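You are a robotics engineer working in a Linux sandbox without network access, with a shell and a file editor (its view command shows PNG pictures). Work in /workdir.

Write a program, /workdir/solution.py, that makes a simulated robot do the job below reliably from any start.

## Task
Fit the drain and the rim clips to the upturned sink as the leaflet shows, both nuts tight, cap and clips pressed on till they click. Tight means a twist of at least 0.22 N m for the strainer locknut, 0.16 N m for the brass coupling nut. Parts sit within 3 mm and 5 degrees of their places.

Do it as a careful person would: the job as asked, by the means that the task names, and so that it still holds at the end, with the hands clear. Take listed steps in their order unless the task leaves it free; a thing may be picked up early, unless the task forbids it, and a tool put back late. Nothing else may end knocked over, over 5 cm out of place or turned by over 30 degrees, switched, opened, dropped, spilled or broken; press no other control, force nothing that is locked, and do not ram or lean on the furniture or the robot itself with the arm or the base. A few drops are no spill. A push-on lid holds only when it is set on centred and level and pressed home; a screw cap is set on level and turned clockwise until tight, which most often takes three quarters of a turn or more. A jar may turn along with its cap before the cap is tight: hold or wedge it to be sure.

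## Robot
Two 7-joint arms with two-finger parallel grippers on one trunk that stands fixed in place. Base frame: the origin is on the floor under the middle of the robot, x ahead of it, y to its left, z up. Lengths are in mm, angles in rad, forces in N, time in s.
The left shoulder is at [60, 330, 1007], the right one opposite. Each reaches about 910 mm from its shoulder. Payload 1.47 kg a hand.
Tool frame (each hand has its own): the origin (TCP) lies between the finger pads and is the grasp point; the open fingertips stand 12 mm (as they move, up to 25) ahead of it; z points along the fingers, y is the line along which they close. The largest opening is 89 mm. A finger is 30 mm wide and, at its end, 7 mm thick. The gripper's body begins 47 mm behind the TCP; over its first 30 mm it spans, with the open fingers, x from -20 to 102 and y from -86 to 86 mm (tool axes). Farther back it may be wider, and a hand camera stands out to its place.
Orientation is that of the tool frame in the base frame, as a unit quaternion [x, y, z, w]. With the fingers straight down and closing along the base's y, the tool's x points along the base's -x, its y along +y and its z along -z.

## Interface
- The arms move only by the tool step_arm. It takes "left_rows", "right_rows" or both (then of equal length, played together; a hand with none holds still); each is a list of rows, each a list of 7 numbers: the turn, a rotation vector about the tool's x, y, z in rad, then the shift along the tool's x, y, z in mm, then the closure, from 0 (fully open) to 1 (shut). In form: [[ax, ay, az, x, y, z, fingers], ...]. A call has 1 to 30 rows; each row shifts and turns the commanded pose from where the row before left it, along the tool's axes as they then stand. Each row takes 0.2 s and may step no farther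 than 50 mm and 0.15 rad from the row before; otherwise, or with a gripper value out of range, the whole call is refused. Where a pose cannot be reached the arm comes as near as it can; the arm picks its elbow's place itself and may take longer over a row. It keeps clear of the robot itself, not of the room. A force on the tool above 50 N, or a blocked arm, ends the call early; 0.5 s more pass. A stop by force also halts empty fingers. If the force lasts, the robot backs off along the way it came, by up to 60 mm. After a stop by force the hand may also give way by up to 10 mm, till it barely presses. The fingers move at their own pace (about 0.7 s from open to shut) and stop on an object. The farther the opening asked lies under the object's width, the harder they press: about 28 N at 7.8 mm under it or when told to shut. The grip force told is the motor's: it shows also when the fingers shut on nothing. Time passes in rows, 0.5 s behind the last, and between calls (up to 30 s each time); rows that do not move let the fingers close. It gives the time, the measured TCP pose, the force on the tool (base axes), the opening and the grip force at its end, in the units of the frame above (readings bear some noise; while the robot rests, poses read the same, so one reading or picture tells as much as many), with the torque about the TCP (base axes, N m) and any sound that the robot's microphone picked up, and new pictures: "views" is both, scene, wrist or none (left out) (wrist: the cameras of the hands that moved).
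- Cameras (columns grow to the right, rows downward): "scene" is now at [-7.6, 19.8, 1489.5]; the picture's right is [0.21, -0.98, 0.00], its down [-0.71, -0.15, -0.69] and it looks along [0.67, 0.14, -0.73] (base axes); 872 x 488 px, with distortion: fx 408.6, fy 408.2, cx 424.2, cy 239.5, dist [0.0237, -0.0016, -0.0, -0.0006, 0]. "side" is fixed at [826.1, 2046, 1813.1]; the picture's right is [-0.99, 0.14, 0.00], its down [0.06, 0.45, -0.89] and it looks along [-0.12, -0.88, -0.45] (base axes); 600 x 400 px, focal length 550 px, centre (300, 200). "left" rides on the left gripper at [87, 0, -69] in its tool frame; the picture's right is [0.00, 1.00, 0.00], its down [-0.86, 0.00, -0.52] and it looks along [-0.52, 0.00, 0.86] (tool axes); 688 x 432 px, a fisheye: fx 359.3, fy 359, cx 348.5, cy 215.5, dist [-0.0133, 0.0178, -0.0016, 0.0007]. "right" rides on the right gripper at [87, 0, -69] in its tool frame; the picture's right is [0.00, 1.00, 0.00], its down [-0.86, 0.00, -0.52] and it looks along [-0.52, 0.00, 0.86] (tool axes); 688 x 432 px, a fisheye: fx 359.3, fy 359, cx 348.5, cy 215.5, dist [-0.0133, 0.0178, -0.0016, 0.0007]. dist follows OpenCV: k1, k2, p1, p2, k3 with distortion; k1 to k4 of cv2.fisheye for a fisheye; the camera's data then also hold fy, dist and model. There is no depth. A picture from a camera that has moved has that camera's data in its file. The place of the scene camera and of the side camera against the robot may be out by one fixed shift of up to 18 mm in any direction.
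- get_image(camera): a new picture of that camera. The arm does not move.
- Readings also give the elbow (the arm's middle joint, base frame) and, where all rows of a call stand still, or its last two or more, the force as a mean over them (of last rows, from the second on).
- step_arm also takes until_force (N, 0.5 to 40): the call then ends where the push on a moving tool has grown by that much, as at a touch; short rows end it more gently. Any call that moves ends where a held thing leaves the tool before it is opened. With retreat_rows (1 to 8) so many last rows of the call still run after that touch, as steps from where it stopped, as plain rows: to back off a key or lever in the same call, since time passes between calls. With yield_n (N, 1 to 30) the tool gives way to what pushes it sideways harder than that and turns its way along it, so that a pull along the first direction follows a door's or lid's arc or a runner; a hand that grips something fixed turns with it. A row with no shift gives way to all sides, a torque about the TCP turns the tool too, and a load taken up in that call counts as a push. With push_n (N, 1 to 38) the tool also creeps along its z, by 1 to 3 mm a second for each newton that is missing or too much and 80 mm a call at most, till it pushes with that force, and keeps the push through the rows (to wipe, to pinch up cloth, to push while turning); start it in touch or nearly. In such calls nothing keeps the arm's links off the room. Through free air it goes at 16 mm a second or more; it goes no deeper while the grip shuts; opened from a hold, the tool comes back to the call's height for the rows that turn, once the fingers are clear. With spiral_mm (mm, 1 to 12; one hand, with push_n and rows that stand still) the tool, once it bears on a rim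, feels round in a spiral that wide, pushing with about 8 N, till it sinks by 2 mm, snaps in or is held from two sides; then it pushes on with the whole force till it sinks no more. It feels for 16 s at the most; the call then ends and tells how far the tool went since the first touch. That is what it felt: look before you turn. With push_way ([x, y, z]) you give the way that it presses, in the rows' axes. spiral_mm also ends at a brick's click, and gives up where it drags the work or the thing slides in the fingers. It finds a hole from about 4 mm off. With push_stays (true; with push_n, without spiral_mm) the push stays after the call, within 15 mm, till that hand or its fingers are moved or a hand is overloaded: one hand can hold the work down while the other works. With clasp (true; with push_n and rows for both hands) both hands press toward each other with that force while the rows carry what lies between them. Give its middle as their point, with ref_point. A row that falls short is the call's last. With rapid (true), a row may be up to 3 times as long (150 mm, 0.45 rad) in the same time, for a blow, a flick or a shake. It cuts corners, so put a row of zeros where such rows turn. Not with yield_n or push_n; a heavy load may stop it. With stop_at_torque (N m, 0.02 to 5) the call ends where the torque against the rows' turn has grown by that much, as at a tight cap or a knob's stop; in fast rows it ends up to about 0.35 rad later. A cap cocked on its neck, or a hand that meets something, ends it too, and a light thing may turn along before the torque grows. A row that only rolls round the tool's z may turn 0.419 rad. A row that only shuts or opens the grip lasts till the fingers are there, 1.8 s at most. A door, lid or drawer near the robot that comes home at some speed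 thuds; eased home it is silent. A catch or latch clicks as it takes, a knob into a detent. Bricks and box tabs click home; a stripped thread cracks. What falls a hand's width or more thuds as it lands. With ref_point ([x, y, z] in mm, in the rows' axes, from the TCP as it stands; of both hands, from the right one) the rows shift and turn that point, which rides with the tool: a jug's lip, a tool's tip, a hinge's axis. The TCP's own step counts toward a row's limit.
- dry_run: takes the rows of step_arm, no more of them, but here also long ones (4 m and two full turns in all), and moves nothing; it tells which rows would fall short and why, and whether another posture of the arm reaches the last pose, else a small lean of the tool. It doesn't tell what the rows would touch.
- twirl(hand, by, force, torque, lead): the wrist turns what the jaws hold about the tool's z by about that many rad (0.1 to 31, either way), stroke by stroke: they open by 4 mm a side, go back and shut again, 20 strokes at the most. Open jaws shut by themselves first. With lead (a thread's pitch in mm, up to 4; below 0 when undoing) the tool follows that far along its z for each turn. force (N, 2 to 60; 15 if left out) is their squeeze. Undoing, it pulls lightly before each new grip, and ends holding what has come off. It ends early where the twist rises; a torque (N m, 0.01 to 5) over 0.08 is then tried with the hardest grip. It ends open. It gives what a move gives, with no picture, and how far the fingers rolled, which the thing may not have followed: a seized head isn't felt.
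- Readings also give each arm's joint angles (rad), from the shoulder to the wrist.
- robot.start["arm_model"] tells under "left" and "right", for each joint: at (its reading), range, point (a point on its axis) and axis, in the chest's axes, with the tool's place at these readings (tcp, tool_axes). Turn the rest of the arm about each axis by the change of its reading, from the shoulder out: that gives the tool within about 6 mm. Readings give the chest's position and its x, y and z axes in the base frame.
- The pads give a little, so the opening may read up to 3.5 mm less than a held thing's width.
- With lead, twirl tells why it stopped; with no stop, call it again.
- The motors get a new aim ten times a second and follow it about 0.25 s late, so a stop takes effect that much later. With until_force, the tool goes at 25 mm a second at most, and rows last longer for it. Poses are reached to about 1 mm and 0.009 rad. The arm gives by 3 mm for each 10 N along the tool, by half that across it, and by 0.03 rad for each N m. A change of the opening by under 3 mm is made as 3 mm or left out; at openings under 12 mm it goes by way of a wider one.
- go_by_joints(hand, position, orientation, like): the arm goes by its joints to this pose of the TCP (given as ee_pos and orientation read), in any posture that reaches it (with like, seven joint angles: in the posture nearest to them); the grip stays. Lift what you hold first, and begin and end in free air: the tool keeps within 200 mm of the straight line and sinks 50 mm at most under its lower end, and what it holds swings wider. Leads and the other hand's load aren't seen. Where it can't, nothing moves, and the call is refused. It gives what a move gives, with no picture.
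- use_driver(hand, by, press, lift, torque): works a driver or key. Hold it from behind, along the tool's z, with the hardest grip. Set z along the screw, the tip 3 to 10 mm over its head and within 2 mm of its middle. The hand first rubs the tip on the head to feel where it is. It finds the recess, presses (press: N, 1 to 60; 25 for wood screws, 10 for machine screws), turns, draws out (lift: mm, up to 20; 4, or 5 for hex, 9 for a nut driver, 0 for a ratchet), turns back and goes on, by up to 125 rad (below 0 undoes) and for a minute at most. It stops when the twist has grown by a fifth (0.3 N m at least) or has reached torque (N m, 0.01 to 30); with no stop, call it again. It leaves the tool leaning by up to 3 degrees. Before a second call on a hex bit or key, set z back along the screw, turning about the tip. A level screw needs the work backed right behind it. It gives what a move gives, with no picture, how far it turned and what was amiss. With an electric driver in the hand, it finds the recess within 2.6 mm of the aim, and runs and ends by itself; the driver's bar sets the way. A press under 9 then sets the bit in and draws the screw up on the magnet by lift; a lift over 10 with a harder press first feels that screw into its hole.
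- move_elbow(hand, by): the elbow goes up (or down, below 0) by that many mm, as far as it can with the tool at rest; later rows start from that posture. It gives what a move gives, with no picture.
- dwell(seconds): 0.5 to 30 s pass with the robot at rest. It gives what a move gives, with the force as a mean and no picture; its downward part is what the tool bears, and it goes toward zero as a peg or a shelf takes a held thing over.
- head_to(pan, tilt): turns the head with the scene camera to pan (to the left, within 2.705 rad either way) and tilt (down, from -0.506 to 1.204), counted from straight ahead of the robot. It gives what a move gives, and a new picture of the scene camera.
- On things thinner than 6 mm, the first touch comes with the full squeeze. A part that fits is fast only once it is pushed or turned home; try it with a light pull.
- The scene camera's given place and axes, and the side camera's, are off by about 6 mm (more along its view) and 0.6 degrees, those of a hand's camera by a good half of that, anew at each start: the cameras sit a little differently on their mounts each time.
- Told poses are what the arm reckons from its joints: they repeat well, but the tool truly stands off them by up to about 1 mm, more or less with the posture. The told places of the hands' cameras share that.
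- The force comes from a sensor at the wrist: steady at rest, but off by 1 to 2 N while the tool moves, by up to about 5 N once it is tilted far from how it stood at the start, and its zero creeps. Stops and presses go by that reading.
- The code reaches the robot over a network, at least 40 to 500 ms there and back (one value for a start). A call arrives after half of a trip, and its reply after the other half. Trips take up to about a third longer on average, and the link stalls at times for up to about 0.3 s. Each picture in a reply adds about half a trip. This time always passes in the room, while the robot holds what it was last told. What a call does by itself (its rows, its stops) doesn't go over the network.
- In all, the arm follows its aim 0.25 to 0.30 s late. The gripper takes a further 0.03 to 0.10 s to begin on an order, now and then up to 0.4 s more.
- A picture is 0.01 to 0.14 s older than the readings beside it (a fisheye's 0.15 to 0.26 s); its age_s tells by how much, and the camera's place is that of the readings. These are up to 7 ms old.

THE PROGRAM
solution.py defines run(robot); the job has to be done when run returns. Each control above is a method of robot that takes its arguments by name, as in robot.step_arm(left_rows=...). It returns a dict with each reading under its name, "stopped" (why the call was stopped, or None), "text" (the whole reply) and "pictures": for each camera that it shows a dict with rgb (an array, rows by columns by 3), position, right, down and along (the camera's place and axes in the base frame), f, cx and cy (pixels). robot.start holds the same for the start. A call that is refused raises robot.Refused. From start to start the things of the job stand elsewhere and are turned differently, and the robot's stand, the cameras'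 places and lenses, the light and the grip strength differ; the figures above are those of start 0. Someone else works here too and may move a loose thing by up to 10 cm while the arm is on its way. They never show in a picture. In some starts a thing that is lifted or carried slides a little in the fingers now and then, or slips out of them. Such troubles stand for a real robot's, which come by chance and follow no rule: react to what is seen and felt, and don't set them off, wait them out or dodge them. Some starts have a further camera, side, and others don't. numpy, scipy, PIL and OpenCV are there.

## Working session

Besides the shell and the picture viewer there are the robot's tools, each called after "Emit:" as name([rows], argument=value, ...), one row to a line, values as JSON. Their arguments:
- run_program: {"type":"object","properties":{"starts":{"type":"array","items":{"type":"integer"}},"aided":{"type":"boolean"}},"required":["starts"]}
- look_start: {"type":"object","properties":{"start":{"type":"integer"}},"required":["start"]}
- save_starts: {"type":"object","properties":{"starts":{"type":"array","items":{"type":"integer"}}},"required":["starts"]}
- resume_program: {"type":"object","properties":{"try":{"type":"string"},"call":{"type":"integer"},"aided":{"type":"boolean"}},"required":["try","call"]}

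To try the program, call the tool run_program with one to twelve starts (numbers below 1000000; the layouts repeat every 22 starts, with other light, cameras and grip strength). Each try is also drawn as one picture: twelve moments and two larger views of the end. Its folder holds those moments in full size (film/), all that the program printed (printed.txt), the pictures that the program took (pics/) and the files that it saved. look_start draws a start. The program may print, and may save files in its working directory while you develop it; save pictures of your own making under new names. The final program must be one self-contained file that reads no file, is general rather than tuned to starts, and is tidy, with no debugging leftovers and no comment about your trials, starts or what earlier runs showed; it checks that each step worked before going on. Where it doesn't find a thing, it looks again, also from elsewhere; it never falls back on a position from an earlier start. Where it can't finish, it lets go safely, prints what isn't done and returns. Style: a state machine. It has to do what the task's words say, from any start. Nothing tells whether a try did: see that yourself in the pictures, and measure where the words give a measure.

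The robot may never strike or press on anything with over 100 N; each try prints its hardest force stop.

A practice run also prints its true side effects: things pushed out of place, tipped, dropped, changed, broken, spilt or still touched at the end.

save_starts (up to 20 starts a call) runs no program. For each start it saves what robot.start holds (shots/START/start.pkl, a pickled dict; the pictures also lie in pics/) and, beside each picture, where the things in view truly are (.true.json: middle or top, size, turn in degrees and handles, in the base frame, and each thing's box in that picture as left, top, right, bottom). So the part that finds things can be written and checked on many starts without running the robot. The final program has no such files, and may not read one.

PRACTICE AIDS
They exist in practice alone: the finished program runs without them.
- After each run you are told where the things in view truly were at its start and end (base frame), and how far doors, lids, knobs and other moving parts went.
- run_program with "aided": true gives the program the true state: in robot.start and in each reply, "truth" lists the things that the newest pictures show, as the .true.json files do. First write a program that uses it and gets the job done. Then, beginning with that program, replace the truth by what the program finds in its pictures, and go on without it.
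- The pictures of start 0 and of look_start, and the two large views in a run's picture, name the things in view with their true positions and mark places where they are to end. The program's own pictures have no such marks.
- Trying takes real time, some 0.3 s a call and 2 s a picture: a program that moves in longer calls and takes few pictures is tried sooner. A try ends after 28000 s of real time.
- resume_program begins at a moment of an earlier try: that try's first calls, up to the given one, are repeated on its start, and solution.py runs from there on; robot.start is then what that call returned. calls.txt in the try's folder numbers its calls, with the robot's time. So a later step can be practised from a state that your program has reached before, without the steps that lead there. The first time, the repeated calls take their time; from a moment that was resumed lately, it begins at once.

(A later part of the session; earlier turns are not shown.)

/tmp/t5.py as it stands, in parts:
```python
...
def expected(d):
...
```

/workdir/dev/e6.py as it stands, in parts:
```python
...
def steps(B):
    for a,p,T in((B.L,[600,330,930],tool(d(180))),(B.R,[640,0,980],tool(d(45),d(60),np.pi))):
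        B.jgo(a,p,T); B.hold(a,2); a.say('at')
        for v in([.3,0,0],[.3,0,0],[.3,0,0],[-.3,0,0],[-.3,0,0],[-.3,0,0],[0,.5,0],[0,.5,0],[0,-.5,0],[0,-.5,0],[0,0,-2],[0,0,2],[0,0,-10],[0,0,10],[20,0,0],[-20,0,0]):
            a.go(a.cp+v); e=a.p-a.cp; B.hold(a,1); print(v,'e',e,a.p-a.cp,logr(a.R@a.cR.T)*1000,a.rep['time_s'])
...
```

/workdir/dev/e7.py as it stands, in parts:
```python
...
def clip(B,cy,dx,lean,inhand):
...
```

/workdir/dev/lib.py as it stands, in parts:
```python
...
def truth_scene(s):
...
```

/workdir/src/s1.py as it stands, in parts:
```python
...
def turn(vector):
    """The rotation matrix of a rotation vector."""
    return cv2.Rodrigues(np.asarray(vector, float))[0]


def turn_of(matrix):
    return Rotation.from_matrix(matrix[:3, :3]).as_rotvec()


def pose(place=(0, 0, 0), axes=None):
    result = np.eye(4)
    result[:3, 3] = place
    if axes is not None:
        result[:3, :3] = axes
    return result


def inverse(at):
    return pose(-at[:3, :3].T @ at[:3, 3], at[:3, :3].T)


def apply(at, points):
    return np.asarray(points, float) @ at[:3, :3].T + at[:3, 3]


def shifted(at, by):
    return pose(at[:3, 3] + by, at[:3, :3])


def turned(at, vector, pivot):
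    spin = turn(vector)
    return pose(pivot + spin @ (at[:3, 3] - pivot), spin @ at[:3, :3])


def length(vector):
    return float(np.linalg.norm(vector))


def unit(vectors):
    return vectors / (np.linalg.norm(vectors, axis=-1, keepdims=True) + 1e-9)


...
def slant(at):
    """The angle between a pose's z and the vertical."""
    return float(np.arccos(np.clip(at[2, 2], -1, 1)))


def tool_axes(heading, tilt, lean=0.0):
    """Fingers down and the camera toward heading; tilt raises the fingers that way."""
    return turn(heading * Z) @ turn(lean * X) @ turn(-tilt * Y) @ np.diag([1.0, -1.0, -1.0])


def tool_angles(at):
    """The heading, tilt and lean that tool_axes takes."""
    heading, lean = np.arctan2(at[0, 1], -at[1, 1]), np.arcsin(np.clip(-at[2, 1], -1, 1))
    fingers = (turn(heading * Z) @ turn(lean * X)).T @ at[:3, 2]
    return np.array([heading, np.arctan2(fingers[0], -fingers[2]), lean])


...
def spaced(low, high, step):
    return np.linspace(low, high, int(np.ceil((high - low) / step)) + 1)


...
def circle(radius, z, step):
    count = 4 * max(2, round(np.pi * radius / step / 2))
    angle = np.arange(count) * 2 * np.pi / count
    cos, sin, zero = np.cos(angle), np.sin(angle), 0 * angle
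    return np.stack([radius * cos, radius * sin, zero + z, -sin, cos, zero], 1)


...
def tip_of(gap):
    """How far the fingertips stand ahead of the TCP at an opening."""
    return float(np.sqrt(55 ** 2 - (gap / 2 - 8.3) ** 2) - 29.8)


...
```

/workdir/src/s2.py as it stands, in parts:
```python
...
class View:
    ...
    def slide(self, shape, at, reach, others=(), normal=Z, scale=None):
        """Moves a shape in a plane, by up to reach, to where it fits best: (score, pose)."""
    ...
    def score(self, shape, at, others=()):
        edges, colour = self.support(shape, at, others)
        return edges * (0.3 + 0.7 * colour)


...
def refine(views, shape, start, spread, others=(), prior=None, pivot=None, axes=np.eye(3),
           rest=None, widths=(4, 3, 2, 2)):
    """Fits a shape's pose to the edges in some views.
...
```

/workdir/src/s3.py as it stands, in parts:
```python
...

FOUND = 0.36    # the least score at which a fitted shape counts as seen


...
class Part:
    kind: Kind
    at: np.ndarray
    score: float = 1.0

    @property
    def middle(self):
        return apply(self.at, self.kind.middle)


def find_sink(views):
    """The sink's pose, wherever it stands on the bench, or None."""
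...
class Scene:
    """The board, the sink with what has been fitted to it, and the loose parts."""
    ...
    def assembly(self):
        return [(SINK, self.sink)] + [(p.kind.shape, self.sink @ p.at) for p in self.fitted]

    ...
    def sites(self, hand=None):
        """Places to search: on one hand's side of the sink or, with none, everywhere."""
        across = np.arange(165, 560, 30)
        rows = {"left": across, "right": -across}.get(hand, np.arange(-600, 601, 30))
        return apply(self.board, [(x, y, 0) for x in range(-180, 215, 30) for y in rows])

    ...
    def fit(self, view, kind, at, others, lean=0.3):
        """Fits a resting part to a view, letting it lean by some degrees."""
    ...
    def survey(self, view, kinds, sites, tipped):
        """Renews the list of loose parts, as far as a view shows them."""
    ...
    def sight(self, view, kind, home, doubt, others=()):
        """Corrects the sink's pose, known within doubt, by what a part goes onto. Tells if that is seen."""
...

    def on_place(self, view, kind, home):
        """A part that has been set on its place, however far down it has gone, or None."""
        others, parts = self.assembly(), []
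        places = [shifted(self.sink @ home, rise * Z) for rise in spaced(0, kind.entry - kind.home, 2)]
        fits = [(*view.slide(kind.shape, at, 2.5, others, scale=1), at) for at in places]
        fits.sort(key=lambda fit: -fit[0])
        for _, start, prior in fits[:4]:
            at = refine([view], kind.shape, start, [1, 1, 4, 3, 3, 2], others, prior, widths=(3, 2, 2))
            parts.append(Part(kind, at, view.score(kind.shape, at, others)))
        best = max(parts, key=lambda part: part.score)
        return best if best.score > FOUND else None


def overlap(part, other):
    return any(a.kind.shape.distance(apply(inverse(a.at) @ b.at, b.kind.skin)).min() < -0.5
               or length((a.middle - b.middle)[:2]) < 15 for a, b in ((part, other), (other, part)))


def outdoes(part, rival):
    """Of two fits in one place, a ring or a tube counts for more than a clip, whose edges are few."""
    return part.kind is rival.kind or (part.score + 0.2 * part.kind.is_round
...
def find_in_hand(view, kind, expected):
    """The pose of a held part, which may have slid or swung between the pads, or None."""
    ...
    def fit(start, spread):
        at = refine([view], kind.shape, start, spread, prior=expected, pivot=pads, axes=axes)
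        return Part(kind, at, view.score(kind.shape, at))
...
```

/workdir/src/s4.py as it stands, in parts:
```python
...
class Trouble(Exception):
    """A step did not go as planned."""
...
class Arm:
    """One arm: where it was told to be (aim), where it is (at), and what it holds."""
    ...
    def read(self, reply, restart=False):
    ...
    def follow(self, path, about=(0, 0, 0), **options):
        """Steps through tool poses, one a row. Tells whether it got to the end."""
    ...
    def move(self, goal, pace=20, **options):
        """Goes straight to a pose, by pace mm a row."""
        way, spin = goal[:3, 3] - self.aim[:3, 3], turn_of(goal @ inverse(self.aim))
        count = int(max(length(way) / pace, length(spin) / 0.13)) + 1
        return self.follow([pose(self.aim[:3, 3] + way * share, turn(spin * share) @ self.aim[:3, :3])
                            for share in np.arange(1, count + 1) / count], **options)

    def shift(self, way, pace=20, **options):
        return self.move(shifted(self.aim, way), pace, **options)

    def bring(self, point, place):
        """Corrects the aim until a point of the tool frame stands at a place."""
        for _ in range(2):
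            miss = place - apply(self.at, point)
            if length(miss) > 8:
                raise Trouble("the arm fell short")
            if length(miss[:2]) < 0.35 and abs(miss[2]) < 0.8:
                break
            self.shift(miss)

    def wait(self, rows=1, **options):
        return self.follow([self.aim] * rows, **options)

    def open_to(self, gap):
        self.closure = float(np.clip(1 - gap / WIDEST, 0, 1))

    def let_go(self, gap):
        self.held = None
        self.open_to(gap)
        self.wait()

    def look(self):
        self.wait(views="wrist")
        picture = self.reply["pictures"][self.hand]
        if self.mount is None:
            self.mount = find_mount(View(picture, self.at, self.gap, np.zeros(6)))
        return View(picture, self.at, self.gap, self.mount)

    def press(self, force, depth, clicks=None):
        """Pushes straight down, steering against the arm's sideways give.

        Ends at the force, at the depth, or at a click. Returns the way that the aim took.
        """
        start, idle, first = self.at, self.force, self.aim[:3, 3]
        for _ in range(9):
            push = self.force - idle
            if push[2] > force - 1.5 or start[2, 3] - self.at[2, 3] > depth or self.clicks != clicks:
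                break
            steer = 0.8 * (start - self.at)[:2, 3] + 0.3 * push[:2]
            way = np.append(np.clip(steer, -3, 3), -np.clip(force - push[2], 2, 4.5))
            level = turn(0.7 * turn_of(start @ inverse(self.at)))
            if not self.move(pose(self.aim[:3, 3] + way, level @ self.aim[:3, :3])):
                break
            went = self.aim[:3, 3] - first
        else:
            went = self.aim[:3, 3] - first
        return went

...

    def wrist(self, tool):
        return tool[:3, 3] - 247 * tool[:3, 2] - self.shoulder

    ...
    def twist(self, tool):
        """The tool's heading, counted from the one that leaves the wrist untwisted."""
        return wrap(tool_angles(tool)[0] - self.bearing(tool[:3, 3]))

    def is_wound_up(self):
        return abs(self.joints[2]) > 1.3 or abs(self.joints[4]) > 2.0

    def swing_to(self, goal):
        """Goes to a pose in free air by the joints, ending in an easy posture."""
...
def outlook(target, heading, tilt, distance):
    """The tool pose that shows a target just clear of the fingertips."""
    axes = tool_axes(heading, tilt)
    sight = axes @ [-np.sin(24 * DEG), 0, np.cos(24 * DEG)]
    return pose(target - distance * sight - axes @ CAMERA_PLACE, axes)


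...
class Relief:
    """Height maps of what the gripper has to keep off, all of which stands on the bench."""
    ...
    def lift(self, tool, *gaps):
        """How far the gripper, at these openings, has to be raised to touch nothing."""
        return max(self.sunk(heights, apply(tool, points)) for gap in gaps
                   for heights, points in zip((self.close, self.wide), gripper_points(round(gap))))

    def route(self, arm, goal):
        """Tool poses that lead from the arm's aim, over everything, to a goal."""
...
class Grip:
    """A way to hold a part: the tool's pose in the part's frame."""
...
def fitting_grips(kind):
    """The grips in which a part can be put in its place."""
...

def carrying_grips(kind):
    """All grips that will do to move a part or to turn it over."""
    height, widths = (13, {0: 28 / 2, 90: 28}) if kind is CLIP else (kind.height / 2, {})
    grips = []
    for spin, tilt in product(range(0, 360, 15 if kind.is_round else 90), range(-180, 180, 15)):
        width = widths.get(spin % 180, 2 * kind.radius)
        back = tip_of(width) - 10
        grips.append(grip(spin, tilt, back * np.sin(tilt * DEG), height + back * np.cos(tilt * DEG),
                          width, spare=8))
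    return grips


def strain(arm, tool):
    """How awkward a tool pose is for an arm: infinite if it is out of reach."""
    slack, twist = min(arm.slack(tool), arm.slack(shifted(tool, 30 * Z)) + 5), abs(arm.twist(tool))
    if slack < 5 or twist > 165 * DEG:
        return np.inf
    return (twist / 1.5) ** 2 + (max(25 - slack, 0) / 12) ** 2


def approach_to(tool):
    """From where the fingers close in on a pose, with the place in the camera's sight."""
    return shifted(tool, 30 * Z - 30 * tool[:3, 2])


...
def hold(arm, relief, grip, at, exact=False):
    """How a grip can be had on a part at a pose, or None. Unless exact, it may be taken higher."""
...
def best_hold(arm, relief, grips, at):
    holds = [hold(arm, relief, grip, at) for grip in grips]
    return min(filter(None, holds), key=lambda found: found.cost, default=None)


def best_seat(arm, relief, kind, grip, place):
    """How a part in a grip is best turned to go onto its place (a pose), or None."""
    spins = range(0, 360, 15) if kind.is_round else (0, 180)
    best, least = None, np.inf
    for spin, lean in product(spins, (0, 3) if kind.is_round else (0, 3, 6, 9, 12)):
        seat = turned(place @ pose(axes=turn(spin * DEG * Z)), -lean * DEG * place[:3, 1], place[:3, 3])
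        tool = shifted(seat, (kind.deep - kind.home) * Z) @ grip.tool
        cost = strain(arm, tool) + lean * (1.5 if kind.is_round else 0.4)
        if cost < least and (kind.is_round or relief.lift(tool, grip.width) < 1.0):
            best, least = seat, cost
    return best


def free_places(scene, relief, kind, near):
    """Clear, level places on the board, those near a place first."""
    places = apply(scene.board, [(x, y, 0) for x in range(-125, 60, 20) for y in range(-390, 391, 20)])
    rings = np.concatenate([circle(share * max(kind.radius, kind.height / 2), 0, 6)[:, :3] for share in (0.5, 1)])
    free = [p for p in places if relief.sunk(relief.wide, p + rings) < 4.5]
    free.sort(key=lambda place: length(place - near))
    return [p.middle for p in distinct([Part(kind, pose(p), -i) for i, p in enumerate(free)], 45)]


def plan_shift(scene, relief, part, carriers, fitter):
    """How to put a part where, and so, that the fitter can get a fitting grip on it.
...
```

```bash
cd /workdir; python3 - <<'E'
s=open('src/s3.py').read()
a=s.index('    def on_place'); b=s.index('def overlap')
s=s[:a]+'''    def on_place(self, view, kind, home):
        """A part that sits on its place, however far down and however askew, or None."""
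        others, place = self.assembly(), self.sink @ home
        upright = [shifted(place, rise * Z) for rise in spaced(0, kind.entry - kind.home, 2)]
        askew = [shifted(turned(place, tilt * DEG * way, apply(place, kind.middle)), rise * Z)
                 for rise in spaced(0, kind.entry - kind.home + 6, 5)
                 for way in circle(1, 0, 0.8)[:, :3] for tilt in (14, 28)]
        for guesses, reach, spread in ((upright, 2.5, [1, 1, 4, 3, 3, 2]), (askew, 9, [5, 5, 4, 8, 8, 5])):
            fits = [(*view.slide(kind.shape, at, reach, others), at) for at in guesses]
            fits.sort(key=lambda fit: -fit[0])
            poses = [refine([view], kind.shape, start, spread, others, prior, apply(prior, kind.middle))
                     for _, start, prior in fits[:5]]
            best = max((Part(kind, at, view.score(kind.shape, at, others)) for at in poses),
                       key=lambda part: part.score)
            if best.score > SURE:
                return best
        return None


'''+s[b:]
s=s.replace("FOUND = 0.36    # the least score at which a fitted shape counts as seen","FOUND = 0.36    # the least score at which a fitted shape counts as seen\nSURE = 0.55     # and where the edges of the sink could pass for it")
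s=s.replace('''    score: float = 1.0

    @property''','''    score: float = 1.0
    tries: int = 0    # how often it had to be put back

    @property''')
open('src/s3.py','w').write(s)

s=open('src/s4.py').read()
a=s.index('    def press(self'); b=s.index('    def wrist(self')
s=s[:a]+'''    def press(self, force, depth):
        """Pushes straight down, steering against the arm's sideways give, and eases off again.

        Ends at the force, at the depth, or at a click. Returns the way that the aim took.
        """
        start, idle, clicks, went = self.at, self.force, self.clicks, -Z
        for _ in range(10):
            push = self.force - idle
            if push[2] > force - 1.5 or start[2, 3] - self.at[2, 3] > depth or self.clicks > clicks:
                break
            steer = 0.8 * (start - self.at)[:2, 3] + 0.3 * push[:2]
            way = np.append(np.clip(steer, -3, 3), -np.clip(force - push[2], 2, 4.5))
            went = went + way
            level = turn(0.7 * turn_of(start @ inverse(self.at)))
            if not self.move(pose(self.aim[:3, 3] + way, level @ self.aim[:3, :3])):
                break
        self.move(shifted(start, min(self.at[2, 3] - start[2, 3], 0) * Z), 12)
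        return went

    def push(self, force, way):
        """Lets the tool creep along a way until it pushes with a force."""
        self.wait(8, push_n=force, push_way=(unit(way) @ self.aim[:3, :3]).tolist())
        self.aim = self.at

    def feel(self, goal, force=4):
        """Goes gently toward a pose, as far as the first touch. Returns what is left of the way."""
        self.move(goal, 5, until_force=force)
        return length((goal - self.at)[:3, 3]) if self.stopped else 0.0

    def shut(self, width):
        """Grips something of a known width."""
        self.open_to(width - 10)
        self.wait()
        if abs(self.gap - width) > 4.5:
            raise Trouble("the fingers did not get hold of it")

'''+s[b:]
a=s.index('def carrying_grips'); b=s.index('def strain')
s=s[:a]+'''def carrying_grips(kind):
    """All grips that will do to move a part or to turn it over."""
    spans = [(turn(90 * DEG * X), kind.middle, kind.height)]
    if kind is CLIP:
        spans += [(np.eye(3), 13 * Z, 14), (turn(90 * DEG * Z), 13 * Z, 28)]
    else:
        spans += [(turn(spin * DEG * Z), kind.middle, 2 * kind.radius) for spin in range(0, 180, 30)]
    grips = []
    for (axes, centre, width), flip, swing, aside in product(spans, (0, 180), range(0, 360, 15), (-9, 0, 9)):
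        axes = axes @ turn(swing * DEG * Y) @ turn(flip * DEG * Z)
        reach = max(tip_of(width) - max(6, min(kind.height, kind.radius) / 2), 5)
        grips.append(Grip(pose(centre - axes @ [aside, 0, reach], axes), width, abs(aside) / 20, 4))
    return grips


'''+s[b:]
s=s.replace('''def free_places''','''def best_press(arm, relief, top, gap):
    """The tool pose that sets the lower edge of the fingertips on a point, or None."""
    tools = [pose(top, tool_axes(heading * DEG, tilt * DEG)) @ pose([PAD_HALF - 0.2, 0, -tip_of(gap)])
             for heading in range(-180, 180, 10) for tilt in (30, 40, 50, 60)]
    tools.sort(key=lambda tool: strain(arm, tool) + abs(tool_angles(tool)[1] - 40 * DEG))
    return next((tool for tool in tools if np.isfinite(strain(arm, tool))
                 and relief.lift(shifted(tool, 3 * Z), gap) < 0), None)


def free_places''')
open('src/s4.py','w').write(s)
E
cat > src/s5.py <<'E'


# ---------------------------------------------------------------- the job

MOST_SETBACKS = 8    # for one part
RIM_TAPS = [r * np.array([np.cos(a), np.sin(a), 0]) for r, count in ((0, 1), (0.9, 6), (1.8, 8))
            for a in np.arange(count) * 2 * np.pi / count]
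TAB_TAPS = [by * Y for by in (0, 0.7, -0.7, 1.4, -1.4, 2.1, -2.1)]


@dataclass(eq=False)
class Step:
    """One part to be fitted."""
    kind: Kind
    hand: str
    home: np.ndarray      # its pose in the sink's frame
    fast: bool = False    # whether it has been felt or heard to be fast
    setbacks: int = 0
    searches: int = 0


class Job:
    """The state machine. A state is a method that does its part and returns the next state."""

    def __init__(self, robot):
        self.robot = robot
        self.arms = {hand: Arm(robot, hand) for hand in ("left", "right")}
        self.steps = [Step(kind, kind.hand, pose(kind.home * Z)) for kind in DRAIN_PARTS]
        self.steps += [Step(CLIP, "left" if tab[1] > 0 else "right", pose(tab)) for tab in TABS]
        self.scene = Scene(pose([710, 130, BOARD_TOP]))
        self.arm = self.arms["left"]    # the arm at work
        self.part = None                # the loose part that it is after
        self.hold = None                # how it will grip that
        self.staging = None             # the pose to which it moves that first, if any
        self.clicks = 0                 # how many clicks were heard before this step

    @property
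    def step(self):
        return self.steps[0]

    @property
    def place(self):
        return self.scene.sink @ self.step.home

    def run(self):
        state = self.locate
        while state:
            try:
                state = state()
            except (Trouble, self.robot.Refused) as trouble:
                state = self.after(trouble, state)

    def after(self, trouble, state):
        """The state that follows a setback."""
        print(f"{self.step.kind.name if self.steps else 'end'}, {state.__name__}: {trouble}")
        if state == self.finish:
            return self.report
        if state == self.give_up or not self.steps:
            return self.finish
        self.step.setbacks += 1
        if self.step.setbacks > MOST_SETBACKS:
            return self.give_up
        return self.locate if state == self.locate else self.recover

    # ---- moving about

    def parking(self, arm):
        place = apply(self.scene.board, [-200, 430 * arm.side, 270])
        return pose(place, tool_axes(arm.bearing(place), 30 * DEG))

    def go(self, arm, goal):
        if not arm.follow(Relief(self.scene).route(arm, goal)):
            raise Trouble(arm.stopped)
        if arm.is_wound_up() and not arm.held and goal[2, 3] > BOARD_TOP + 240:
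            arm.swing_to(goal)
        if length((goal - arm.at)[:3, 3]) > 8:
            raise Trouble("the arm fell short")

    def park(self, arm):
        if not arm.parked:
            self.go(arm, self.parking(arm))
            arm.parked = True

    def take_turn(self, hand):
        """Gets the other arm out of the way."""
        for arm in self.arms.values():
            if arm.hand != hand:
                self.arm = arm
                self.park(arm)
        self.arm = self.arms[hand]
        return self.arm

    def clear(self, tool):
        """A pose, raised as far as the gripper needs."""
        rise = Relief(self.scene).lift(tool, self.arm.gap, WIDEST * (1 - self.arm.closure))
        return shifted(tool, max(rise + 1, 0) * Z)

    def stance(self, kind, grip):
        """The tool pose in which the arm at work holds a part, in a grip, at the step's place."""
        seat = best_seat(self.arm, Relief(self.scene), kind, grip, self.place)
        if seat is None:
            raise Trouble("the hand cannot get to its place")
        return seat @ grip.tool

    # ---- finding things

    def locate(self):
        """Finds the sink, and with it the board."""
        left, right = self.arms.values()
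        right.swing_to(self.parking(right))
        for across in (0, 200, -150):
            left.swing_to(outlook(apply(self.scene.board, across * Y), 0, 31 * DEG, 380))
            sink = find_sink([left.look()])
            if sink is not None:
                self.scene, right.parked = Scene(sink), True
                return self.begin
        raise Trouble("the sink is not in sight")

    def begin(self):
        """Starts on the next part."""
        self.clicks = sum(arm.clicks for arm in self.arms.values())
        if not self.steps:
            return self.finish
        return self.plan if self.scene.loose and not self.arms[self.step.hand].parked else self.search

    def outlooks(self):
        """Where to look for a part, the likeliest places first: (hand, target, tilt, distance)."""
        side = self.arms[self.step.hand].side
        spots = [(-10, 270, 31, 380), (-50, 350, 15, 340), (-10, 0, 31, 400), (-150, 160, 10, 340),
                 (120, 250, 45, 380), (-10, -270, 31, 380), (-150, -160, 10, 340), (120, -250, 45, 380),
                 (-20, 540, 31, 380), (-20, -540, 31, 380)]
        return [("left" if y * side >= 0 else "right", apply(self.scene.board, [x, y * side, 0]), tilt, distance)
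                for x, y, tilt, distance in spots]

    def search(self):
        """Looks over the bench, from one place after another, until the part is seen."""
        step, outlooks = self.step, self.outlooks()
        if step.searches >= 2 * len(outlooks):
            return self.give_up
        hand, target, tilt, distance = outlooks[step.searches % len(outlooks)]
        step.searches += 1
        arm = self.take_turn(hand)
        arm.open_to(WIDEST)
        self.go(arm, outlook(target, 0, tilt * DEG, distance))
        view, astray = arm.look(), step.setbacks > 0 or step.searches > 1
        kinds = [kind for kind in DRAIN_PARTS + [CLIP] if any(s.kind is kind for s in self.steps)]
        self.scene.survey(view, [k for k in kinds if k.hand in (hand, "")], self.scene.sites(hand), False)
        if astray:
            self.scene.survey(view, [step.kind], self.scene.sites(), True)
        if self.candidates():
            return self.plan
        return self.inspect if step.searches % len(outlooks) == 3 else self.search

    def candidates(self):
        """The loose parts that could serve for this step. Clips stay on their side while they can."""
        parts = [part for part in self.scene.loose if part.kind is self.step.kind]
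        if self.step.kind is not CLIP:
            return sorted(parts, key=lambda part: -part.score)[:1]
        side = self.arms[self.step.hand].side
        near = [part for part in parts if apply(inverse(self.scene.board), part.middle)[1] * side > 0]
        return near or (parts if self.step.searches > 5 else [])

    # ---- fetching

    def choose(self, parts):
        """Settles on one of some parts and on a hold, or on moving it to where one can be had."""
        fitter = self.arms[self.step.hand]
        reliefs = {part: Relief(self.scene, part) for part in parts}
        holds = {part: best_hold(fitter, reliefs[part], fitting_grips(part.kind), part.at) for part in parts}
        for part in sorted(parts, key=lambda p: (p.tries, holds[p].cost if holds[p] else np.inf)):
            carriers = sorted(self.arms.values(), key=lambda arm: arm is not fitter)
            way = (fitter, holds[part], None) if holds[part] else plan_shift(
                self.scene, reliefs[part], part, carriers, fitter)
            if way:
                arm, self.hold, self.staging = way
                self.part = part
                return self.take_turn(arm.hand)
        return None

    def plan(self):
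        parts = self.candidates()
        if not parts:
            return self.search
        if self.choose(parts):
            return self.approach
        self.part = min(parts, key=lambda part: part.tries)
        arm = self.take_turn(self.step.hand)
        arm.open_to(WIDEST)
        self.go(arm, self.clear(outlook(self.part.middle, arm.bearing(self.part.middle), 35 * DEG, 230)))
        self.study()
        if self.choose([self.part]):
            return self.approach
        self.part.tries += 1
        raise Trouble("there is no way to get hold of it")

    def study(self):
        """Takes a close look at the part that the arm is after."""
        seen = self.scene.study(self.arm.look(), self.part)
        if seen is None:
            self.scene.loose.remove(self.part)
            raise Trouble("it is not where it was seen")
        self.part.at, self.part.score = seen.at, seen.score

    def approach(self):
        """Brings the open fingers before the part, and looks again till it lies as expected."""
        for _ in range(4):
            arm, tool = self.arm, self.part.at @ self.hold.grip.tool
            arm.open_to(self.hold.opening)
            self.go(arm, approach_to(tool))
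            self.study()
            if not self.choose([self.part]):
                break
            change = inverse(tool) @ self.part.at @ self.hold.grip.tool
            if self.arm is arm and length(change[:3, 3]) < 12 and length(turn_of(change)) < 25 * DEG:
                return self.grasp
        self.part.tries += 1
        raise Trouble("its pose is not clear")

    def grasp(self):
        arm, part, grip = self.arm, self.part, self.hold.grip
        tool = part.at @ grip.tool
        arm.open_to(self.hold.opening)
        arm.move(approach_to(tool))
        arm.bring(np.zeros(3), approach_to(tool)[:3, 3])
        self.scene.loose.remove(part)
        try:
            if arm.feel(shifted(tool, (arm.aim - approach_to(tool))[:3, 3]), 5) > 3:
                raise Trouble("something is in the way of the fingers")
            arm.shut(grip.width)
        except Trouble:
            arm.let_go(self.hold.opening)
            arm.move(approach_to(arm.at), 10)
            raise
        short = apply(inverse(tool), arm.at[:3, 3]) * [1, 0, 1]
        arm.held, arm.width = Part(part.kind, shifted(inverse(grip.tool), -short)), grip.width
        return self.carry if self.staging is None else self.set_down

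    def set_down(self):
        """Puts the held part where it can be gripped anew, or else back where it was."""
        arm, part = self.arm, self.part
        if self.staging is None:
            part.tries += 1
        else:
            part.at = self.staging
        tool = part.at @ inverse(arm.held.at)
        self.go(arm, shifted(tool, 20 * Z))
        arm.feel(shifted(tool, -3 * Z), 3)
        arm.let_go(arm.width + 10)
        self.scene.loose.append(part)
        arm.move(approach_to(arm.at), 12)
        return self.plan

    # ---- setting on

    def hover(self):
        """The tool pose that holds the part upright just over its place, or None."""
        kind, tool = self.step.kind, inverse(self.arm.held.at)
        seat = best_seat(self.arm, Relief(self.scene), kind, Grip(tool, self.arm.width), self.place)
        return None if seat is None else shifted(seat @ tool, (kind.entry - kind.home + 4) * Z)

    def take_aim(self, doubt):
        """Measures the part in the hand and its place in one picture. Returns how far they were off."""
        arm, step, view = self.arm, self.step, self.arm.look()
        before = view.tool @ arm.held.at
        seen = find_in_hand(view, step.kind, before)
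        if seen is None:
            raise Trouble("it cannot be made out in the fingers")
        arm.held.at = inverse(view.tool) @ seen.at
        if not self.scene.sight(view, step.kind, step.home, doubt, [(step.kind.shape, seen.at)]) and doubt > 1:
            raise Trouble("its place cannot be made out")
        return np.linalg.norm(apply(seen.at, step.kind.skin) - apply(before, step.kind.skin), axis=1).max()

    def carry(self):
        """Takes the part to where the camera sees both it and its place."""
        hover = self.hover()
        if hover is None:
            return self.set_down
        ahead = turn(tool_angles(hover)[0] * Z) @ X
        self.go(self.arm, self.clear(shifted(hover, 12 * Z - self.step.kind.stand_off * ahead)))
        self.take_aim(3)
        return self.align

    def align(self):
        """Holds the part just over its place, and makes sure that it has not slid meanwhile."""
        for _ in range(4):
            hover = self.hover()
            if hover is None:
                return self.set_down
            self.arm.move(shifted(hover, 6 * Z))
            self.arm.move(hover)
            if self.take_aim(0.6) < 2.5:
                return self.insert
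        raise Trouble("it keeps sliding in the fingers")

    def insert(self):
        """Lowers the part. Where it comes to bear too high, tries again a little to the side."""
        arm, kind = self.arm, self.step.kind
        foot, centre = arm.held.at[:3, 3], self.place[:3, 3] - kind.home * Z
        level, spot, ends = kind.entry + 3, centre, []
        taps = RIM_TAPS if kind.is_round else TAB_TAPS
        while kind is not GASKET and len(ends) < len(taps):
            offset = self.scene.sink[:3, :3] @ taps[len(ends)]
            arm.bring(foot, spot + offset + level * Z)
            arm.feel(shifted(arm.aim, (kind.home - level - 2) * Z), 3.5)
            if kind is TAILPIECE:
                arm.press(19, apply(arm.at, foot)[2] - self.place[2, 3] - 1)
            end = apply(arm.at, foot)[2] - centre[2]
            if end < kind.deep or (kind is WASHER and ends and end < max(ends) - 1.8):
                return self.release
            if ends and end < min(ends) - 6:
                spot, ends = spot + offset, []
            ends.append(end)
            level = end + 2.5
            arm.shift((level - apply(arm.aim, foot)[2] + centre[2]) * Z)
        if kind is GASKET:
            arm.bring(foot, centre + kind.deep * Z)
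            return self.release
        raise Trouble("it does not go on")

    def release(self):
        arm = self.arm
        arm.move(arm.at)
        arm.let_go(arm.width + 12)
        arm.move(approach_to(arm.at) if self.step.kind is not GASKET else shifted(arm.at, 15 * Z), 12)
        return self.inspect

    # ---- fastening

    def inspect(self):
        """Looks at the part on its place, and decides what is left to do about it."""
        step, kind = self.step, self.step.kind
        arm = self.take_turn("left" if kind is BRASS_NUT else step.hand)
        arm.open_to(WIDEST)
        grip = fitting_grips(FIBRE if kind is GASKET else kind)[0]
        self.go(arm, self.clear(approach_to(self.stance(kind, grip))))
        part = self.scene.on_place(arm.look(), kind, step.home)
        if part is None:
            step.fast = False
            return self.search
        offset = (part.at - self.place)[:3, 3]
        if slant(part.at) > 10 * DEG or length(offset[:2]) > 4:
            self.scene.loose.append(part)
            raise Trouble("it sits askew")
        if kind is WASHER or (kind in (FIBRE, TAILPIECE) and offset[2] < 1.8):
            step.fast = True
        if kind in (CAP, CLIP) and sum(arm.clicks for arm in self.arms.values()) > self.clicks:
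            step.fast = True
        if step.fast and offset[2] < 3:
            print(f"{kind.name} fitted")
            self.scene.fitted.append(Part(kind, self.steps.pop(0).home))
            return self.begin
        if self.part and self.part.at is None:
            raise Trouble("it is not home")
        self.part = part
        return {GASKET: self.press_ring, FIBRE: self.press_ring, LOCKNUT: self.wind_locknut,
                BRASS_NUT: self.wind_nut}.get(kind, self.press_home)

    def press_ring(self):
        """Pushes a ring down the drain with a fingertip on either side."""
        arm, kind, gap = self.arm, self.step.kind, 52.5
        heading = arm.bearing(self.place[:3, 3]) + self.step.setbacks % 2 * 90 * DEG
        tips, top = tip_of(gap) * Z, self.place[:3, 3] + kind.height * Z
        tool = pose(top + tips, tool_axes(heading, 0))
        over = shifted(tool, (DRAIN_TOP - kind.home) * Z)
        arm.open_to(gap)
        arm.move(over)
        arm.bring(tips, apply(over, tips))
        arm.feel(shifted(arm.aim, (tool - over)[:3, 3] - 3 * Z))
        for force, opening in ((15, gap), (26, gap - 1.5), (38, gap - 3)):
            arm.open_to(opening)
            arm.push(force, -Z)
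            left = arm.at[2, 3] - tip_of(arm.gap) - top[2]
            if left < 1.2:
                break
        arm.let_go(70)
        arm.move(over)
        self.step.fast = abs(left) < 2
        if not self.step.fast:
            raise Trouble("it does not go down")
        return self.inspect

    def wind_locknut(self):
        arm, width = self.arm, 2 * LOCKNUT.radius
        home = pose(self.place[:3, 3] + (tip_of(width) + 3) * Z, tool_axes(arm.bearing(self.place[:3, 3]), 0))
        tool = shifted(home, max(self.part.at[2, 3] - self.place[2, 3], 0) * Z)
        arm.open_to(width + 14)
        arm.move(approach_to(tool))
        arm.bring(np.zeros(3), approach_to(tool)[:3, 3])
        arm.feel(shifted(tool, (arm.aim - approach_to(tool))[:3, 3]))
        arm.shut(width)
        while not self.step.fast and arm.at[2, 3] > home[2, 3] - 2.5:
            left = (arm.at[2, 3] - home[2, 3] + 3) * np.pi
            arm.read(self.robot.twirl(hand=arm.hand, by=min(max(left, 5), 31), force=20, torque=0.3, lead=2),
                     restart=True)
            if arm.stopped:
                arm.shut(width)
                arm.follow([turned(arm.aim, -0.05 * row * Z, arm.aim[:3, 3]) for row in range(1, 13)],
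                           stop_at_torque=0.33)
                self.step.fast = "torque" in (arm.stopped or "")
                break
        arm.move(arm.at)
        arm.let_go(width + 14)
        arm.move(approach_to(arm.at))
        if not self.step.fast:
            raise Trouble("it is not tight yet")
        return self.inspect

    def wind_nut(self):
        """Turns the coupling nut from the side, stroke by stroke, as the tailpiece stands over it."""
        arm, width, centre = self.arm, 2 * BRASS_NUT.radius, 13 * Z
        axis = np.append(self.part.at[:2, 3], self.place[2, 3] + 11.5)
        bearing, height = arm.bearing(axis), max(self.part.at[2, 3] - self.place[2, 3], 0)

        def at(twist, height):
            return pose(axis + height * Z, tool_axes(bearing + twist, 60 * DEG)) @ pose(-centre)

        def sweep(twist, height, pace, **options):
            ends = [[arm.twist(arm.aim @ pose(centre)), apply(arm.aim, centre)[2] - axis[2]], [twist, height]]
            count = int(abs(twist - ends[0][0]) / pace) + 2
            arm.follow([at(*station) for station in np.linspace(*ends, count)[1:]], centre, **options)
        arm.open_to(width + 14)
        self.go(arm, approach_to(at(0, height)))
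        if arm.feel(at(0, height)) > 3:
            raise Trouble("something is in the way of the fingers")
        stops = 0
        for _ in range(18):
            first, last = (20 * DEG, -25 * DEG) if stops else (72 * DEG, -73 * DEG)
            sweep(first, height, 0.36, rapid=True)
            arm.shut(width)
            sweep(last, max(height - (first - last) / np.pi, 0), 0.05 if stops else 0.14, stop_at_torque=0.33)
            stops = stops + 1 if "torque" in (arm.stopped or "") else 0
            height = apply(arm.at, centre)[2] - axis[2]
            arm.let_go(width + 14)
            if stops == 2:
                break
        sweep(0, height, 0.14)
        arm.move(approach_to(arm.aim))
        self.step.fast = stops == 2
        if not self.step.fast:
            raise Trouble("it is not tight yet")
        return self.inspect

    def press_home(self):
        """Presses on the top of the tailpiece, the cap or a clip with the fingertips."""
        arm, kind, part = self.arm, self.step.kind, self.part
        gap, top = 27 if kind.is_round else 0, apply(part.at, kind.height * Z)
        self.scene.fitted.append(Part(kind, inverse(self.scene.sink) @ part.at))
        try:
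            tool = best_press(arm, Relief(self.scene), top, gap)
            if tool is None:
                raise Trouble("the hand cannot get at it")
            arm.open_to(gap)
            self.go(arm, shifted(tool, 10 * Z))
        finally:
            self.scene.fitted.pop()
        edge, clicks = apply(inverse(tool), top), arm.clicks
        arm.bring(edge, top + 8 * Z)
        arm.feel(shifted(arm.aim, -16 * Z), 3)
        left = apply(arm.at, edge)[2] - self.place[2, 3] - kind.height
        way = arm.press(26, left - 0.5 if kind is TAILPIECE else left + 3)
        if arm.clicks == clicks and (kind is not TAILPIECE or
                                     apply(arm.at, edge)[2] > self.place[2, 3] + kind.height + 1):
            arm.push(38, way)
        left = apply(arm.at, edge)[2] - self.place[2, 3] - kind.height
        arm.move(shifted(tool, 15 * Z), 10)
        self.step.fast = left < 1.5 if kind is TAILPIECE else arm.clicks > clicks
        if not self.step.fast:
            raise Trouble("it does not go home")
        return self.inspect

    # ---- setbacks and the end

    def recover(self):
        """Lets things settle, then goes on from what the hand still holds."""
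        arm = self.arm
        arm.aim = arm.at
        arm.wait(5)
        if arm.held:
            return self.carry if self.staging is None and self.step.setbacks % 3 else self.set_down
        arm.let_go(min(arm.gap + 12, WIDEST))
        self.step.searches = 0
        if self.candidates():
            return self.plan
        return self.inspect if length((arm.at - self.place)[:2, 3]) < 70 else self.search

    def give_up(self):
        if self.arm.held:
            self.staging = None
            self.set_down()
        return self.finish

    def finish(self):
        for arm in self.arms.values():
            if not arm.parked:
                arm.let_go(min(arm.gap + 12, WIDEST))
            self.park(arm)
        return self.report

    def report(self):
        names = [step.kind.name for step in self.steps]
        print("Not done: " + ", ".join(names) if names else "All parts are fitted.")


def run(robot):
    Job(robot).run()
E
cat > /tmp/t8.py <<'E'
exec(open('/workdir/dev/lib.py').read())
A={h:Arm(FakeRobot,h) for h in('left','right')}
ang=lambda T:'%d/%d/%d'%tuple(np.round(tool_angles(T)/DEG))
for s in eval(sys.argv[1]):
  for flip in (0,1):
    S=truth_scene(s); out=[]; tabs=list(TABS); t0=time.time()
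    for p in S.loose:
        if flip and p.kind is CLIP and abs(p.at[2,2])<0.1: p.at=turned(p.at,np.pi*Z,p.middle)
    for k,hand in [(k,k.hand) for k in DRAIN_PARTS]+[(CLIP,'right')]*2+[(CLIP,'left')]*2:
        a=A[hand]; ps=[p for p in S.loose if p.kind is k and (p.middle[1]-S.sink[1,3])*a.side>0]; txt=k.name[:3]
        home=pose(tabs.pop(0)) if k is CLIP else pose(Z*k.home)
        hs={p:best_hold(a,Relief(S,p),fitting_grips(k),p.at) for p in ps}; h=None
        for p in sorted(ps,key=lambda p:hs[p].cost if hs[p] else 1e9):
            h=hs[p]
            if h: break
            t1=time.time(); r=plan_shift(S,Relief(S,p),p,[a],a)
            if r:
                txt+=' SH(%s w%d>%s %s %.0fs)'%(ang(p.at@r[1].grip.tool),r[1].grip.width,ang(r[2]@r[1].grip.tool),np.round(r[2][:2,3]-[0,S.sink[1,3]]).astype(int),time.time()-t1); p.at=r[2]; h=best_hold(a,Relief(S,p),fitting_grips(k),p.at); break
        if not h: out.append(txt+' NOPLAN'); continue
        S.loose.remove(p); seat=best_seat(a,Relief(S),k,h.grip,S.sink@home)
        S.fitted.append(Part(k,home))
        pr=best_press(a,Relief(S),apply(S.sink@home,k.height*Z),27*k.is_round) if k in(CLIP,CAP,TAILPIECE) else 0
        if 'SH' in txt or h.cost>2 or seat is None or pr is None or s==0: out.append(txt+' %s c%.1f>%s'%(ang(p.at@h.grip.tool),h.cost,'NOSEAT' if seat is None else ang(seat@h.grip.tool))+(' NOPRESS' if pr is None else ' p'+ang(pr) if s==0 and np.ndim(pr) else ''))
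    print(s,' | '.join(out),'t%.0f'%(time.time()-t0),flush=True)
E
(python3 /tmp/t8.py "range(0,11)" > /tmp/o1 2>&1 &  python3 /tmp/t8.py "range(11,22)" > /tmp/o2 2>&1; wait); head -2 /tmp/o1; cat /tmp/o1 /tmp/o2 | grep -c SH; cat /tmp/o1 /tmp/o2 | grep "NO\|Err"; tail -3 /tmp/o2
```

```text
0 rub 0/0/0 c0.0>-30/0/0 | fib 15/0/0 c0.0>-15/0/0 | loc 0/0/0 c0.0>-15/0/0 | fla 15/0/0 c0.0>-15/0/0 | tai 15/60/0 c0.0>30/60/0 p40/40/0 | cou 15/60/0 c0.0>30/60/0 | cap 30/60/0 c0.0>30/60/0 p40/40/0 | rim -113/-30/0 c1.8>90/60/-6 p50/40/0 | rim SH(20/15/0 w41>-30/15/0 [ 595 -328] 1s) 60/-30/0 c0.3>90/60/0 p50/40/0 | rim 90/-30/0 c0.6>-90/60/9 p-50/40/0 | rim SH(-31/15/0 w28>15/15/0 [565 365] 1s) 15/-30/0 c0.0>-90/60/0 p-50/40/0 t6
0 rub 0/0/0 c0.0>-30/0/0 | fib 15/0/0 c0.0>-15/0/0 | loc 0/0/0 c0.0>-15/0/0 | fla 15/0/0 c0.0>-15/0/0 | tai 15/60/0 c0.0>30/60/0 p40/40/0 | cou 15/60/0 c0.0>30/60/0 | cap 30/60/0 c0.0>30/60/0 p40/40/0 | rim 67/-30/0 c2.8>90/60/-6 p50/40/0 | rim SH(20/15/0 w41>60/15/0 [ 587 -300] 1s) -30/-30/0 c0.3>90/60/0 p50/40/0 | rim -90/-30/0 c1.7>-90/60/9 p-50/40/0 | rim 149/-30/0 c2.7>-90/60/0 p-50/40/0 t5
43
1 rim 145/-30/0 c2.5>90/60/-6 | rim SH(26/15/0 w28>15/15/0 [ 565 -375] 1s) 15/-30/0 c0.0>90/60/0 | rim NOPLAN | rim NOPLAN t7
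5 rim SH(-80/0/0 w41>60/0/0 [ 567 -360] 2s) -30/-30/0 c0.3>90/60/0 | rim SH(23/0/0 w28>0/0/0 [564 370] 1s) 0/-30/0 c0.1>NOSEAT | rim SH(7/0/0 w28>0/0/0 [564 370] 1s) 0/-30/0 c0.1>-90/60/0 t7
5 rim SH(38/15/0 w41>60/15/0 [ 567 -360] 1s) -30/-30/0 c0.3>90/60/0 | rim -173/-30/0 c3.6>NOSEAT | rim SH(-67/45/0 w41>60/45/0 [567 380] 1s) -30/-30/0 c0.4>-90/60/0 t6
7 rim SH(-12/0/0 w28>15/0/0 [ 565 -375] 1s) 15/-30/0 c0.0>90/60/0 | rim NOPLAN t5
20 rim SH(37/60/0 w41>60/60/0 [ 587 -300] 1s) -30/-30/0 c0.3>90/60/0 | rim -77/-30/0 c2.2>-90/60/9 | rim 175/-30/0 c3.3>-90/60/0 t5
21 rim -124/-30/0 c2.6>90/60/-6 | rim 149/-30/0 c2.6>90/60/0 | rim SH(-28/0/0 w28>15/0/0 [565 365] 1s) 15/-30/0 c0.0>-90/60/9 | rim SH(90/15/0 w28>15/30/0 [565 365] 1s) 15/-30/0 c0.0>-90/60/0 t6
21 rim SH(56/0/0 w28>0/0/0 [ 584 -310] 1s) 0/-30/0 c0.1>90/60/0 | rim 152/-30/0 c2.6>-90/60/9 | rim SH(90/15/0 w28>15/30/0 [565 365] 1s) 15/-30/0 c0.0>-90/60/0 t6
```

```bash
cd /workdir; python3 - <<'E'
s=open('src/s4.py').read()
a=s.index('def best_seat'); b=s.index('def best_press')
s=s[:a]+'''def best_seat(arm, relief, kind, tool, place):
    """How a part is best turned to go onto its place, with the tool at a pose in its frame, or None.

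    A clip may lean along its tab where the arm is too short otherwise.
    """
    spins, leans = (range(0, 360, 15), [0]) if kind.is_round else ((0, 180), range(0, 19, 3))
    best, least = None, np.inf
    for spin, lean in product(spins, leans):
        seat = turned(place @ pose(axes=turn(spin * DEG * Z)), -lean * DEG * place[:3, 1], place[:3, 3])
        seat = shifted(seat, (place[2, 3] - apply(seat, kind.skin)[:, 2].min()) * Z)
        cost = strain(arm, shifted(seat @ tool, (kind.deep - kind.home) * Z)) + 0.4 * lean
        if cost < least and (kind.is_round or relief.lift(shifted(seat @ tool, Z), 28, 40) < 1.5):
            best, least = seat, cost
    return best


'''+s[b:]
open('src/s4.py','w').write(s)
s=open('/tmp/t8.py').read().replace("k,h.grip,S.sink@home","k,h.grip.tool,S.sink@home").replace("for flip in (0,1)","for flip in (0,)").replace("if 'SH' in txt or h.cost>2 or seat is None or pr is None or s==0","if k is CLIP or 'SH' in txt or h.cost>2 or seat is None or pr is None")
open('/tmp/t8.py','w').write(s)
E
python3 /tmp/t8.py "(1,5,7)"
```

```text
1 rim SH(-35/0/0 w28>15/0/0 [ 565 -375] 1s) 15/-30/0 c0.0>90/60/-6 | rim SH(26/15/0 w28>-75/15/0 [ 610 -330] 1s) 105/-30/0 c1.1>90/60/0 | rim SH(148/0/0 w28>15/0/0 [565 365] 1s) 15/-30/0 c0.0>-90/60/9 | rim SH(-41/0/0 w28>15/0/0 [565 365] 1s) 15/-30/0 c0.0>-90/60/0 t8
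5 rim 128/-30/0 c1.6>90/60/-9 | rim SH(-80/0/0 w41>60/0/0 [ 567 -360] 1s) -30/-30/0 c0.3>90/60/0 | rim SH(23/0/0 w28>0/0/0 [564 370] 1s) 0/-30/0 c0.1>-90/60/15 | rim SH(7/0/0 w28>0/0/0 [564 370] 1s) 0/-30/0 c0.1>-90/60/0 t7
7 rim 90/60/0 c0.8>90/60/-6 | rim 168/-30/0 c3.4>90/60/0 | rim 101/-30/0 c1.9>-90/60/9 | rim SH(21/0/0 w28>105/0/0 [580 390] 1s) -75/-30/0 c1.1>-90/60/0 t6
```

```bash
cd /workdir; ls runs/010_start0 runs/010_start0/pics | head -24; head -5 runs/010_start0/calls.txt; df -h . | tail -1; du -sh runs; python3 - <<'E'
s=open('src/s5.py').read()
s=s.replace("""        seat = best_seat(self.arm, Relief(self.scene), kind, grip, self.place)
        if seat is None:
            raise Trouble("the hand cannot get to its place")
        return seat @ grip.tool""","""        seat = best_seat(self.arm, Relief(self.scene), kind, grip.tool, self.place)
        if seat is None:
            raise Trouble("the hand cannot get to its place")
        return seat @ grip.tool""")
s=s.replace("""        self.scene.loose.remove(part)
        try:
            if arm.feel(""","""        try:
            if arm.feel(""")
s=s.replace("""            raise
        short = ""","""            raise
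        self.scene.loose.remove(part)
        short = """)
s=s.replace("best_seat(self.arm, Relief(self.scene), kind, Grip(tool, self.arm.width), self.place)","best_seat(self.arm, Relief(self.scene), kind, tool, self.place)")
s=s.replace("""        foot, centre = arm.held.at[:3, 3], self.place[:3, 3] - kind.home * Z
""","""        foot, centre = arm.held.at[:3, 3], self.place[:3, 3] - kind.home * Z
        sag = apply(arm.aim, foot)[2] - apply(arm.aim @ arm.held.at, kind.skin)[:, 2].min()
        centre[2] += 0 if kind.is_round else sag
""")
s=s.replace("""            self.arm.move(shifted(hover, 6 * Z))
            self.arm.move(hover)
            if self.take_aim(0.6) < 2.5:
                return self.insert
""","""            self.arm.move(hover)
            if self.take_aim(0.6) < 2.5:
                self.arm.move(self.hover())
                return self.insert
""")
a=s.index("        if step.fast and offset[2] < 3:"); b=s.index("        self.part = part\n        return {GASKET")
s=s[:a]+"""        if step.fast:
            step.fast = False
            if offset[2] > 3.5:
                raise Trouble("it is not home")
            print(f"{kind.name} fitted")
            self.scene.fitted.append(Part(kind, self.steps.pop(0).home))
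            return self.begin
"""+s[b:]
s=s.replace("if slant(part.at) > 10 * DEG or length(offset[:2]) > 4:","if slant(part.at) > 10 * DEG or length(offset[:2]) > 4 or (kind is WASHER and offset[2] > 2.2):")
open('src/s5.py','w').write(s)
s=open('src/s4.py').read()
s=s.replace("for x in range(-125, 60, 20) for y in range(-390, 391, 20)","for x in range(-105, 60, 20) for y in range(-390, 391, 20)")
open('src/s4.py','w').write(s)
E
cat > dev/hooks.py <<'E'


# ================= development hooks
import pickle as _pk, time as _tm, traceback as _tb
np.set_printoptions(precision=1, suppress=True, linewidth=220)
_LOOKS, _JOB = [], []
_NAMES = {'gasket': GASKET, 'fiber': FIBRE, 'locknut': LOCKNUT, 'washer': WASHER, 'chrome': TAILPIECE, 'brass': BRASS_NUT, 'cap': CAP, 'clip': CLIP}
def _kind(o):
    return next((v for k, v in _NAMES.items() if k in o['name']), None)
def _ang(T): return '%d/%d/%d' % tuple(np.round(tool_angles(T) / DEG))
def _err(part):
    t = [o for o in (_LOOKS[-1]['truth'] or []) if _kind(o) is part.kind] if _LOOKS else []
    if not t: return ''
    o = min(t, key=lambda o: length(o['centre'] - part.middle))
    return 'err %s tilt %s' % (part.middle - o['centre'], o.get('tilt'))
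def _say(part): return 'None' if part is None else '%s %s sl %.0f sc %.2f %s' % (part.kind.name, part.middle, slant(part.at) / DEG, part.score, _err(part))
def _wrap(owner, name, after):
    old = getattr(owner, name)
    def new(*a, **k):
        r = old(*a, **k); after(r, *a, **k); return r
    new.__name__ = name; setattr(owner, name, new)
def _looked(view, arm):
    J = _JOB[0]
    _LOOKS.append(dict(n=len(_LOOKS), hand=arm.hand, tool=view.tool, gap=view.gap, mount=arm.mount, state=J.state_name, time=arm.reply['time_s'],
        pic={**view.picture, 'rgb': cv2.imencode('.jpg', view.picture['rgb'], [cv2.IMWRITE_JPEG_QUALITY, 97])[1]}, truth=arm.reply.get('truth'),
        sink=J.scene.sink, board=J.scene.board, fitted=[(p.kind.name, p.at) for p in J.scene.fitted], loose=[(p.kind.name, p.at) for p in J.scene.loose],
        held=arm.held and arm.held.at, kind=J.step.kind.name, home=J.step.home, part=J.part and J.part.at))
    print('   look', len(_LOOKS) - 1, arm.hand[0], arm.at[:3, 3], _ang(arm.at))
_wrap(Arm, 'look', _looked)
_wrap(Scene, 'study', lambda r, *a: print('   study', _say(r)))
_wrap(Scene, 'on_place', lambda r, *a: print('   on_place', _say(r)))
_wrap(Scene, 'survey', lambda r, s, *a: print('   survey', '; '.join('%s %s %.2f' % (p.kind.name[:6], p.middle[:2], p.score) for p in s.loose)))
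_wrap(Scene, 'sight', lambda r, s, *a: print('   sight', r, s.sink[:3, 3], '%.1f' % (turn_of(s.sink)[2] / DEG), [o['centre'] for o in (_LOOKS[-1]['truth'] or []) if 'bar sink' in o['name']]))
_wrap(Arm, 'feel', lambda r, a, *b: print('   feel left %.1f' % r, a.at[:3, 3], 'f', a.force, 'part' if a.held else '', apply(a.at, a.held.at[:3, 3]) - [0, 0, 752] if a.held else ''))
_wrap(Arm, 'shut', lambda r, a, w: print('   shut', w, a.gap) if _JOB[0].state_name != 'wind_nut' else None)
_wrap(Arm, 'push', lambda r, a, f, w: print('   push', f, unit(w) * 10, a.at[:3, 3], 'f', a.force, 'gap', a.gap, 'clicks', a.clicks))
_wrap(Arm, 'press', lambda r, a, f, d: print('   press', f, '%.1f' % d, r, a.at[:3, 3], 'clicks', a.clicks))
_old_fih = find_in_hand
def find_in_hand(view, kind, expected):
    r = _old_fih(view, kind, expected)
    if r is not None:
        ch = inverse(view.tool) @ r.at @ inverse(expected) @ view.tool
        print('   in hand', _say(r), 'slid', (r.middle - apply(expected, kind.middle)) @ view.tool[:3, :3], turn_of(ch) / DEG)
    return r
_old_read = Arm.read
def _read(self, reply, restart=False):
    heard = [l for l in reply['text'].splitlines() if l.startswith('heard')]
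    st = reply.get('stopped')
    if heard or (st and 'as much as was asked' not in st): print('   >', reply['time_s'], heard or '', (st or '')[:150])
    _old_read(self, reply, restart)
Arm.read = _read
def _run(self):
    _JOB.append(self); state = self.first if hasattr(self, 'first') else self.locate
    try:
        while state:
            self.state_name = state.__name__
            print('%.0f %s' % (max(a.reply['time_s'] for a in self.arms.values()), state.__name__),
                  *((self.arm.hand, _ang(self.part.at @ self.hold.grip.tool), 'w', self.hold.grip.width, 'c %.1f' % self.hold.cost, 'stage' if self.staging is not None else '') if state == self.approach else ()))
            try:
                state = state()
            except (Trouble, self.robot.Refused) as trouble:
                print('!!', end=' '); state = self.after(trouble, state)
    except Exception:
        print(_tb.format_exc()[-900:])
    finally:
        _pk.dump(_LOOKS, open('looks.pkl', 'wb'))
        print('\n' + ' ' * 1500 + '\nEND', max(a.reply['time_s'] for a in self.arms.values()), 'left:', [s.kind.name for s in self.steps])
Job.run = _run
E
cat > dev/mk.sh <<'E'
#!/bin/sh
cd /workdir; cat src/s[0-9].py "$@" > solution.py; python3 -m py_compile solution.py && wc -l solution.py
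E
chmod +x dev/mk.sh; dev/mk.sh dev/hooks.py; python3 -m pyflakes solution.py 2>/dev/null | head
```

```text
runs/010_start0:
calls.txt
film
film.png
pics
pics.pkl
printed.txt
solution.py

runs/010_start0/pics:
000_left.json
000_left.png
000_right.json
000_right.png
000_scene.json
000_scene.png
000_side.json
000_side.png
004_left.json
004_left.png
005_right.json
005_right.png
007_left.json
007_left.png
1 4.2 s go_by_joints
2 8.7 s go_by_joints
3 10.2 s step_arm
4 11.9 s step_arm
5 13.5 s step_arm
/dev/vda        252G  2.2G   79G   3% /
645M	runs
1773 solution.py
```

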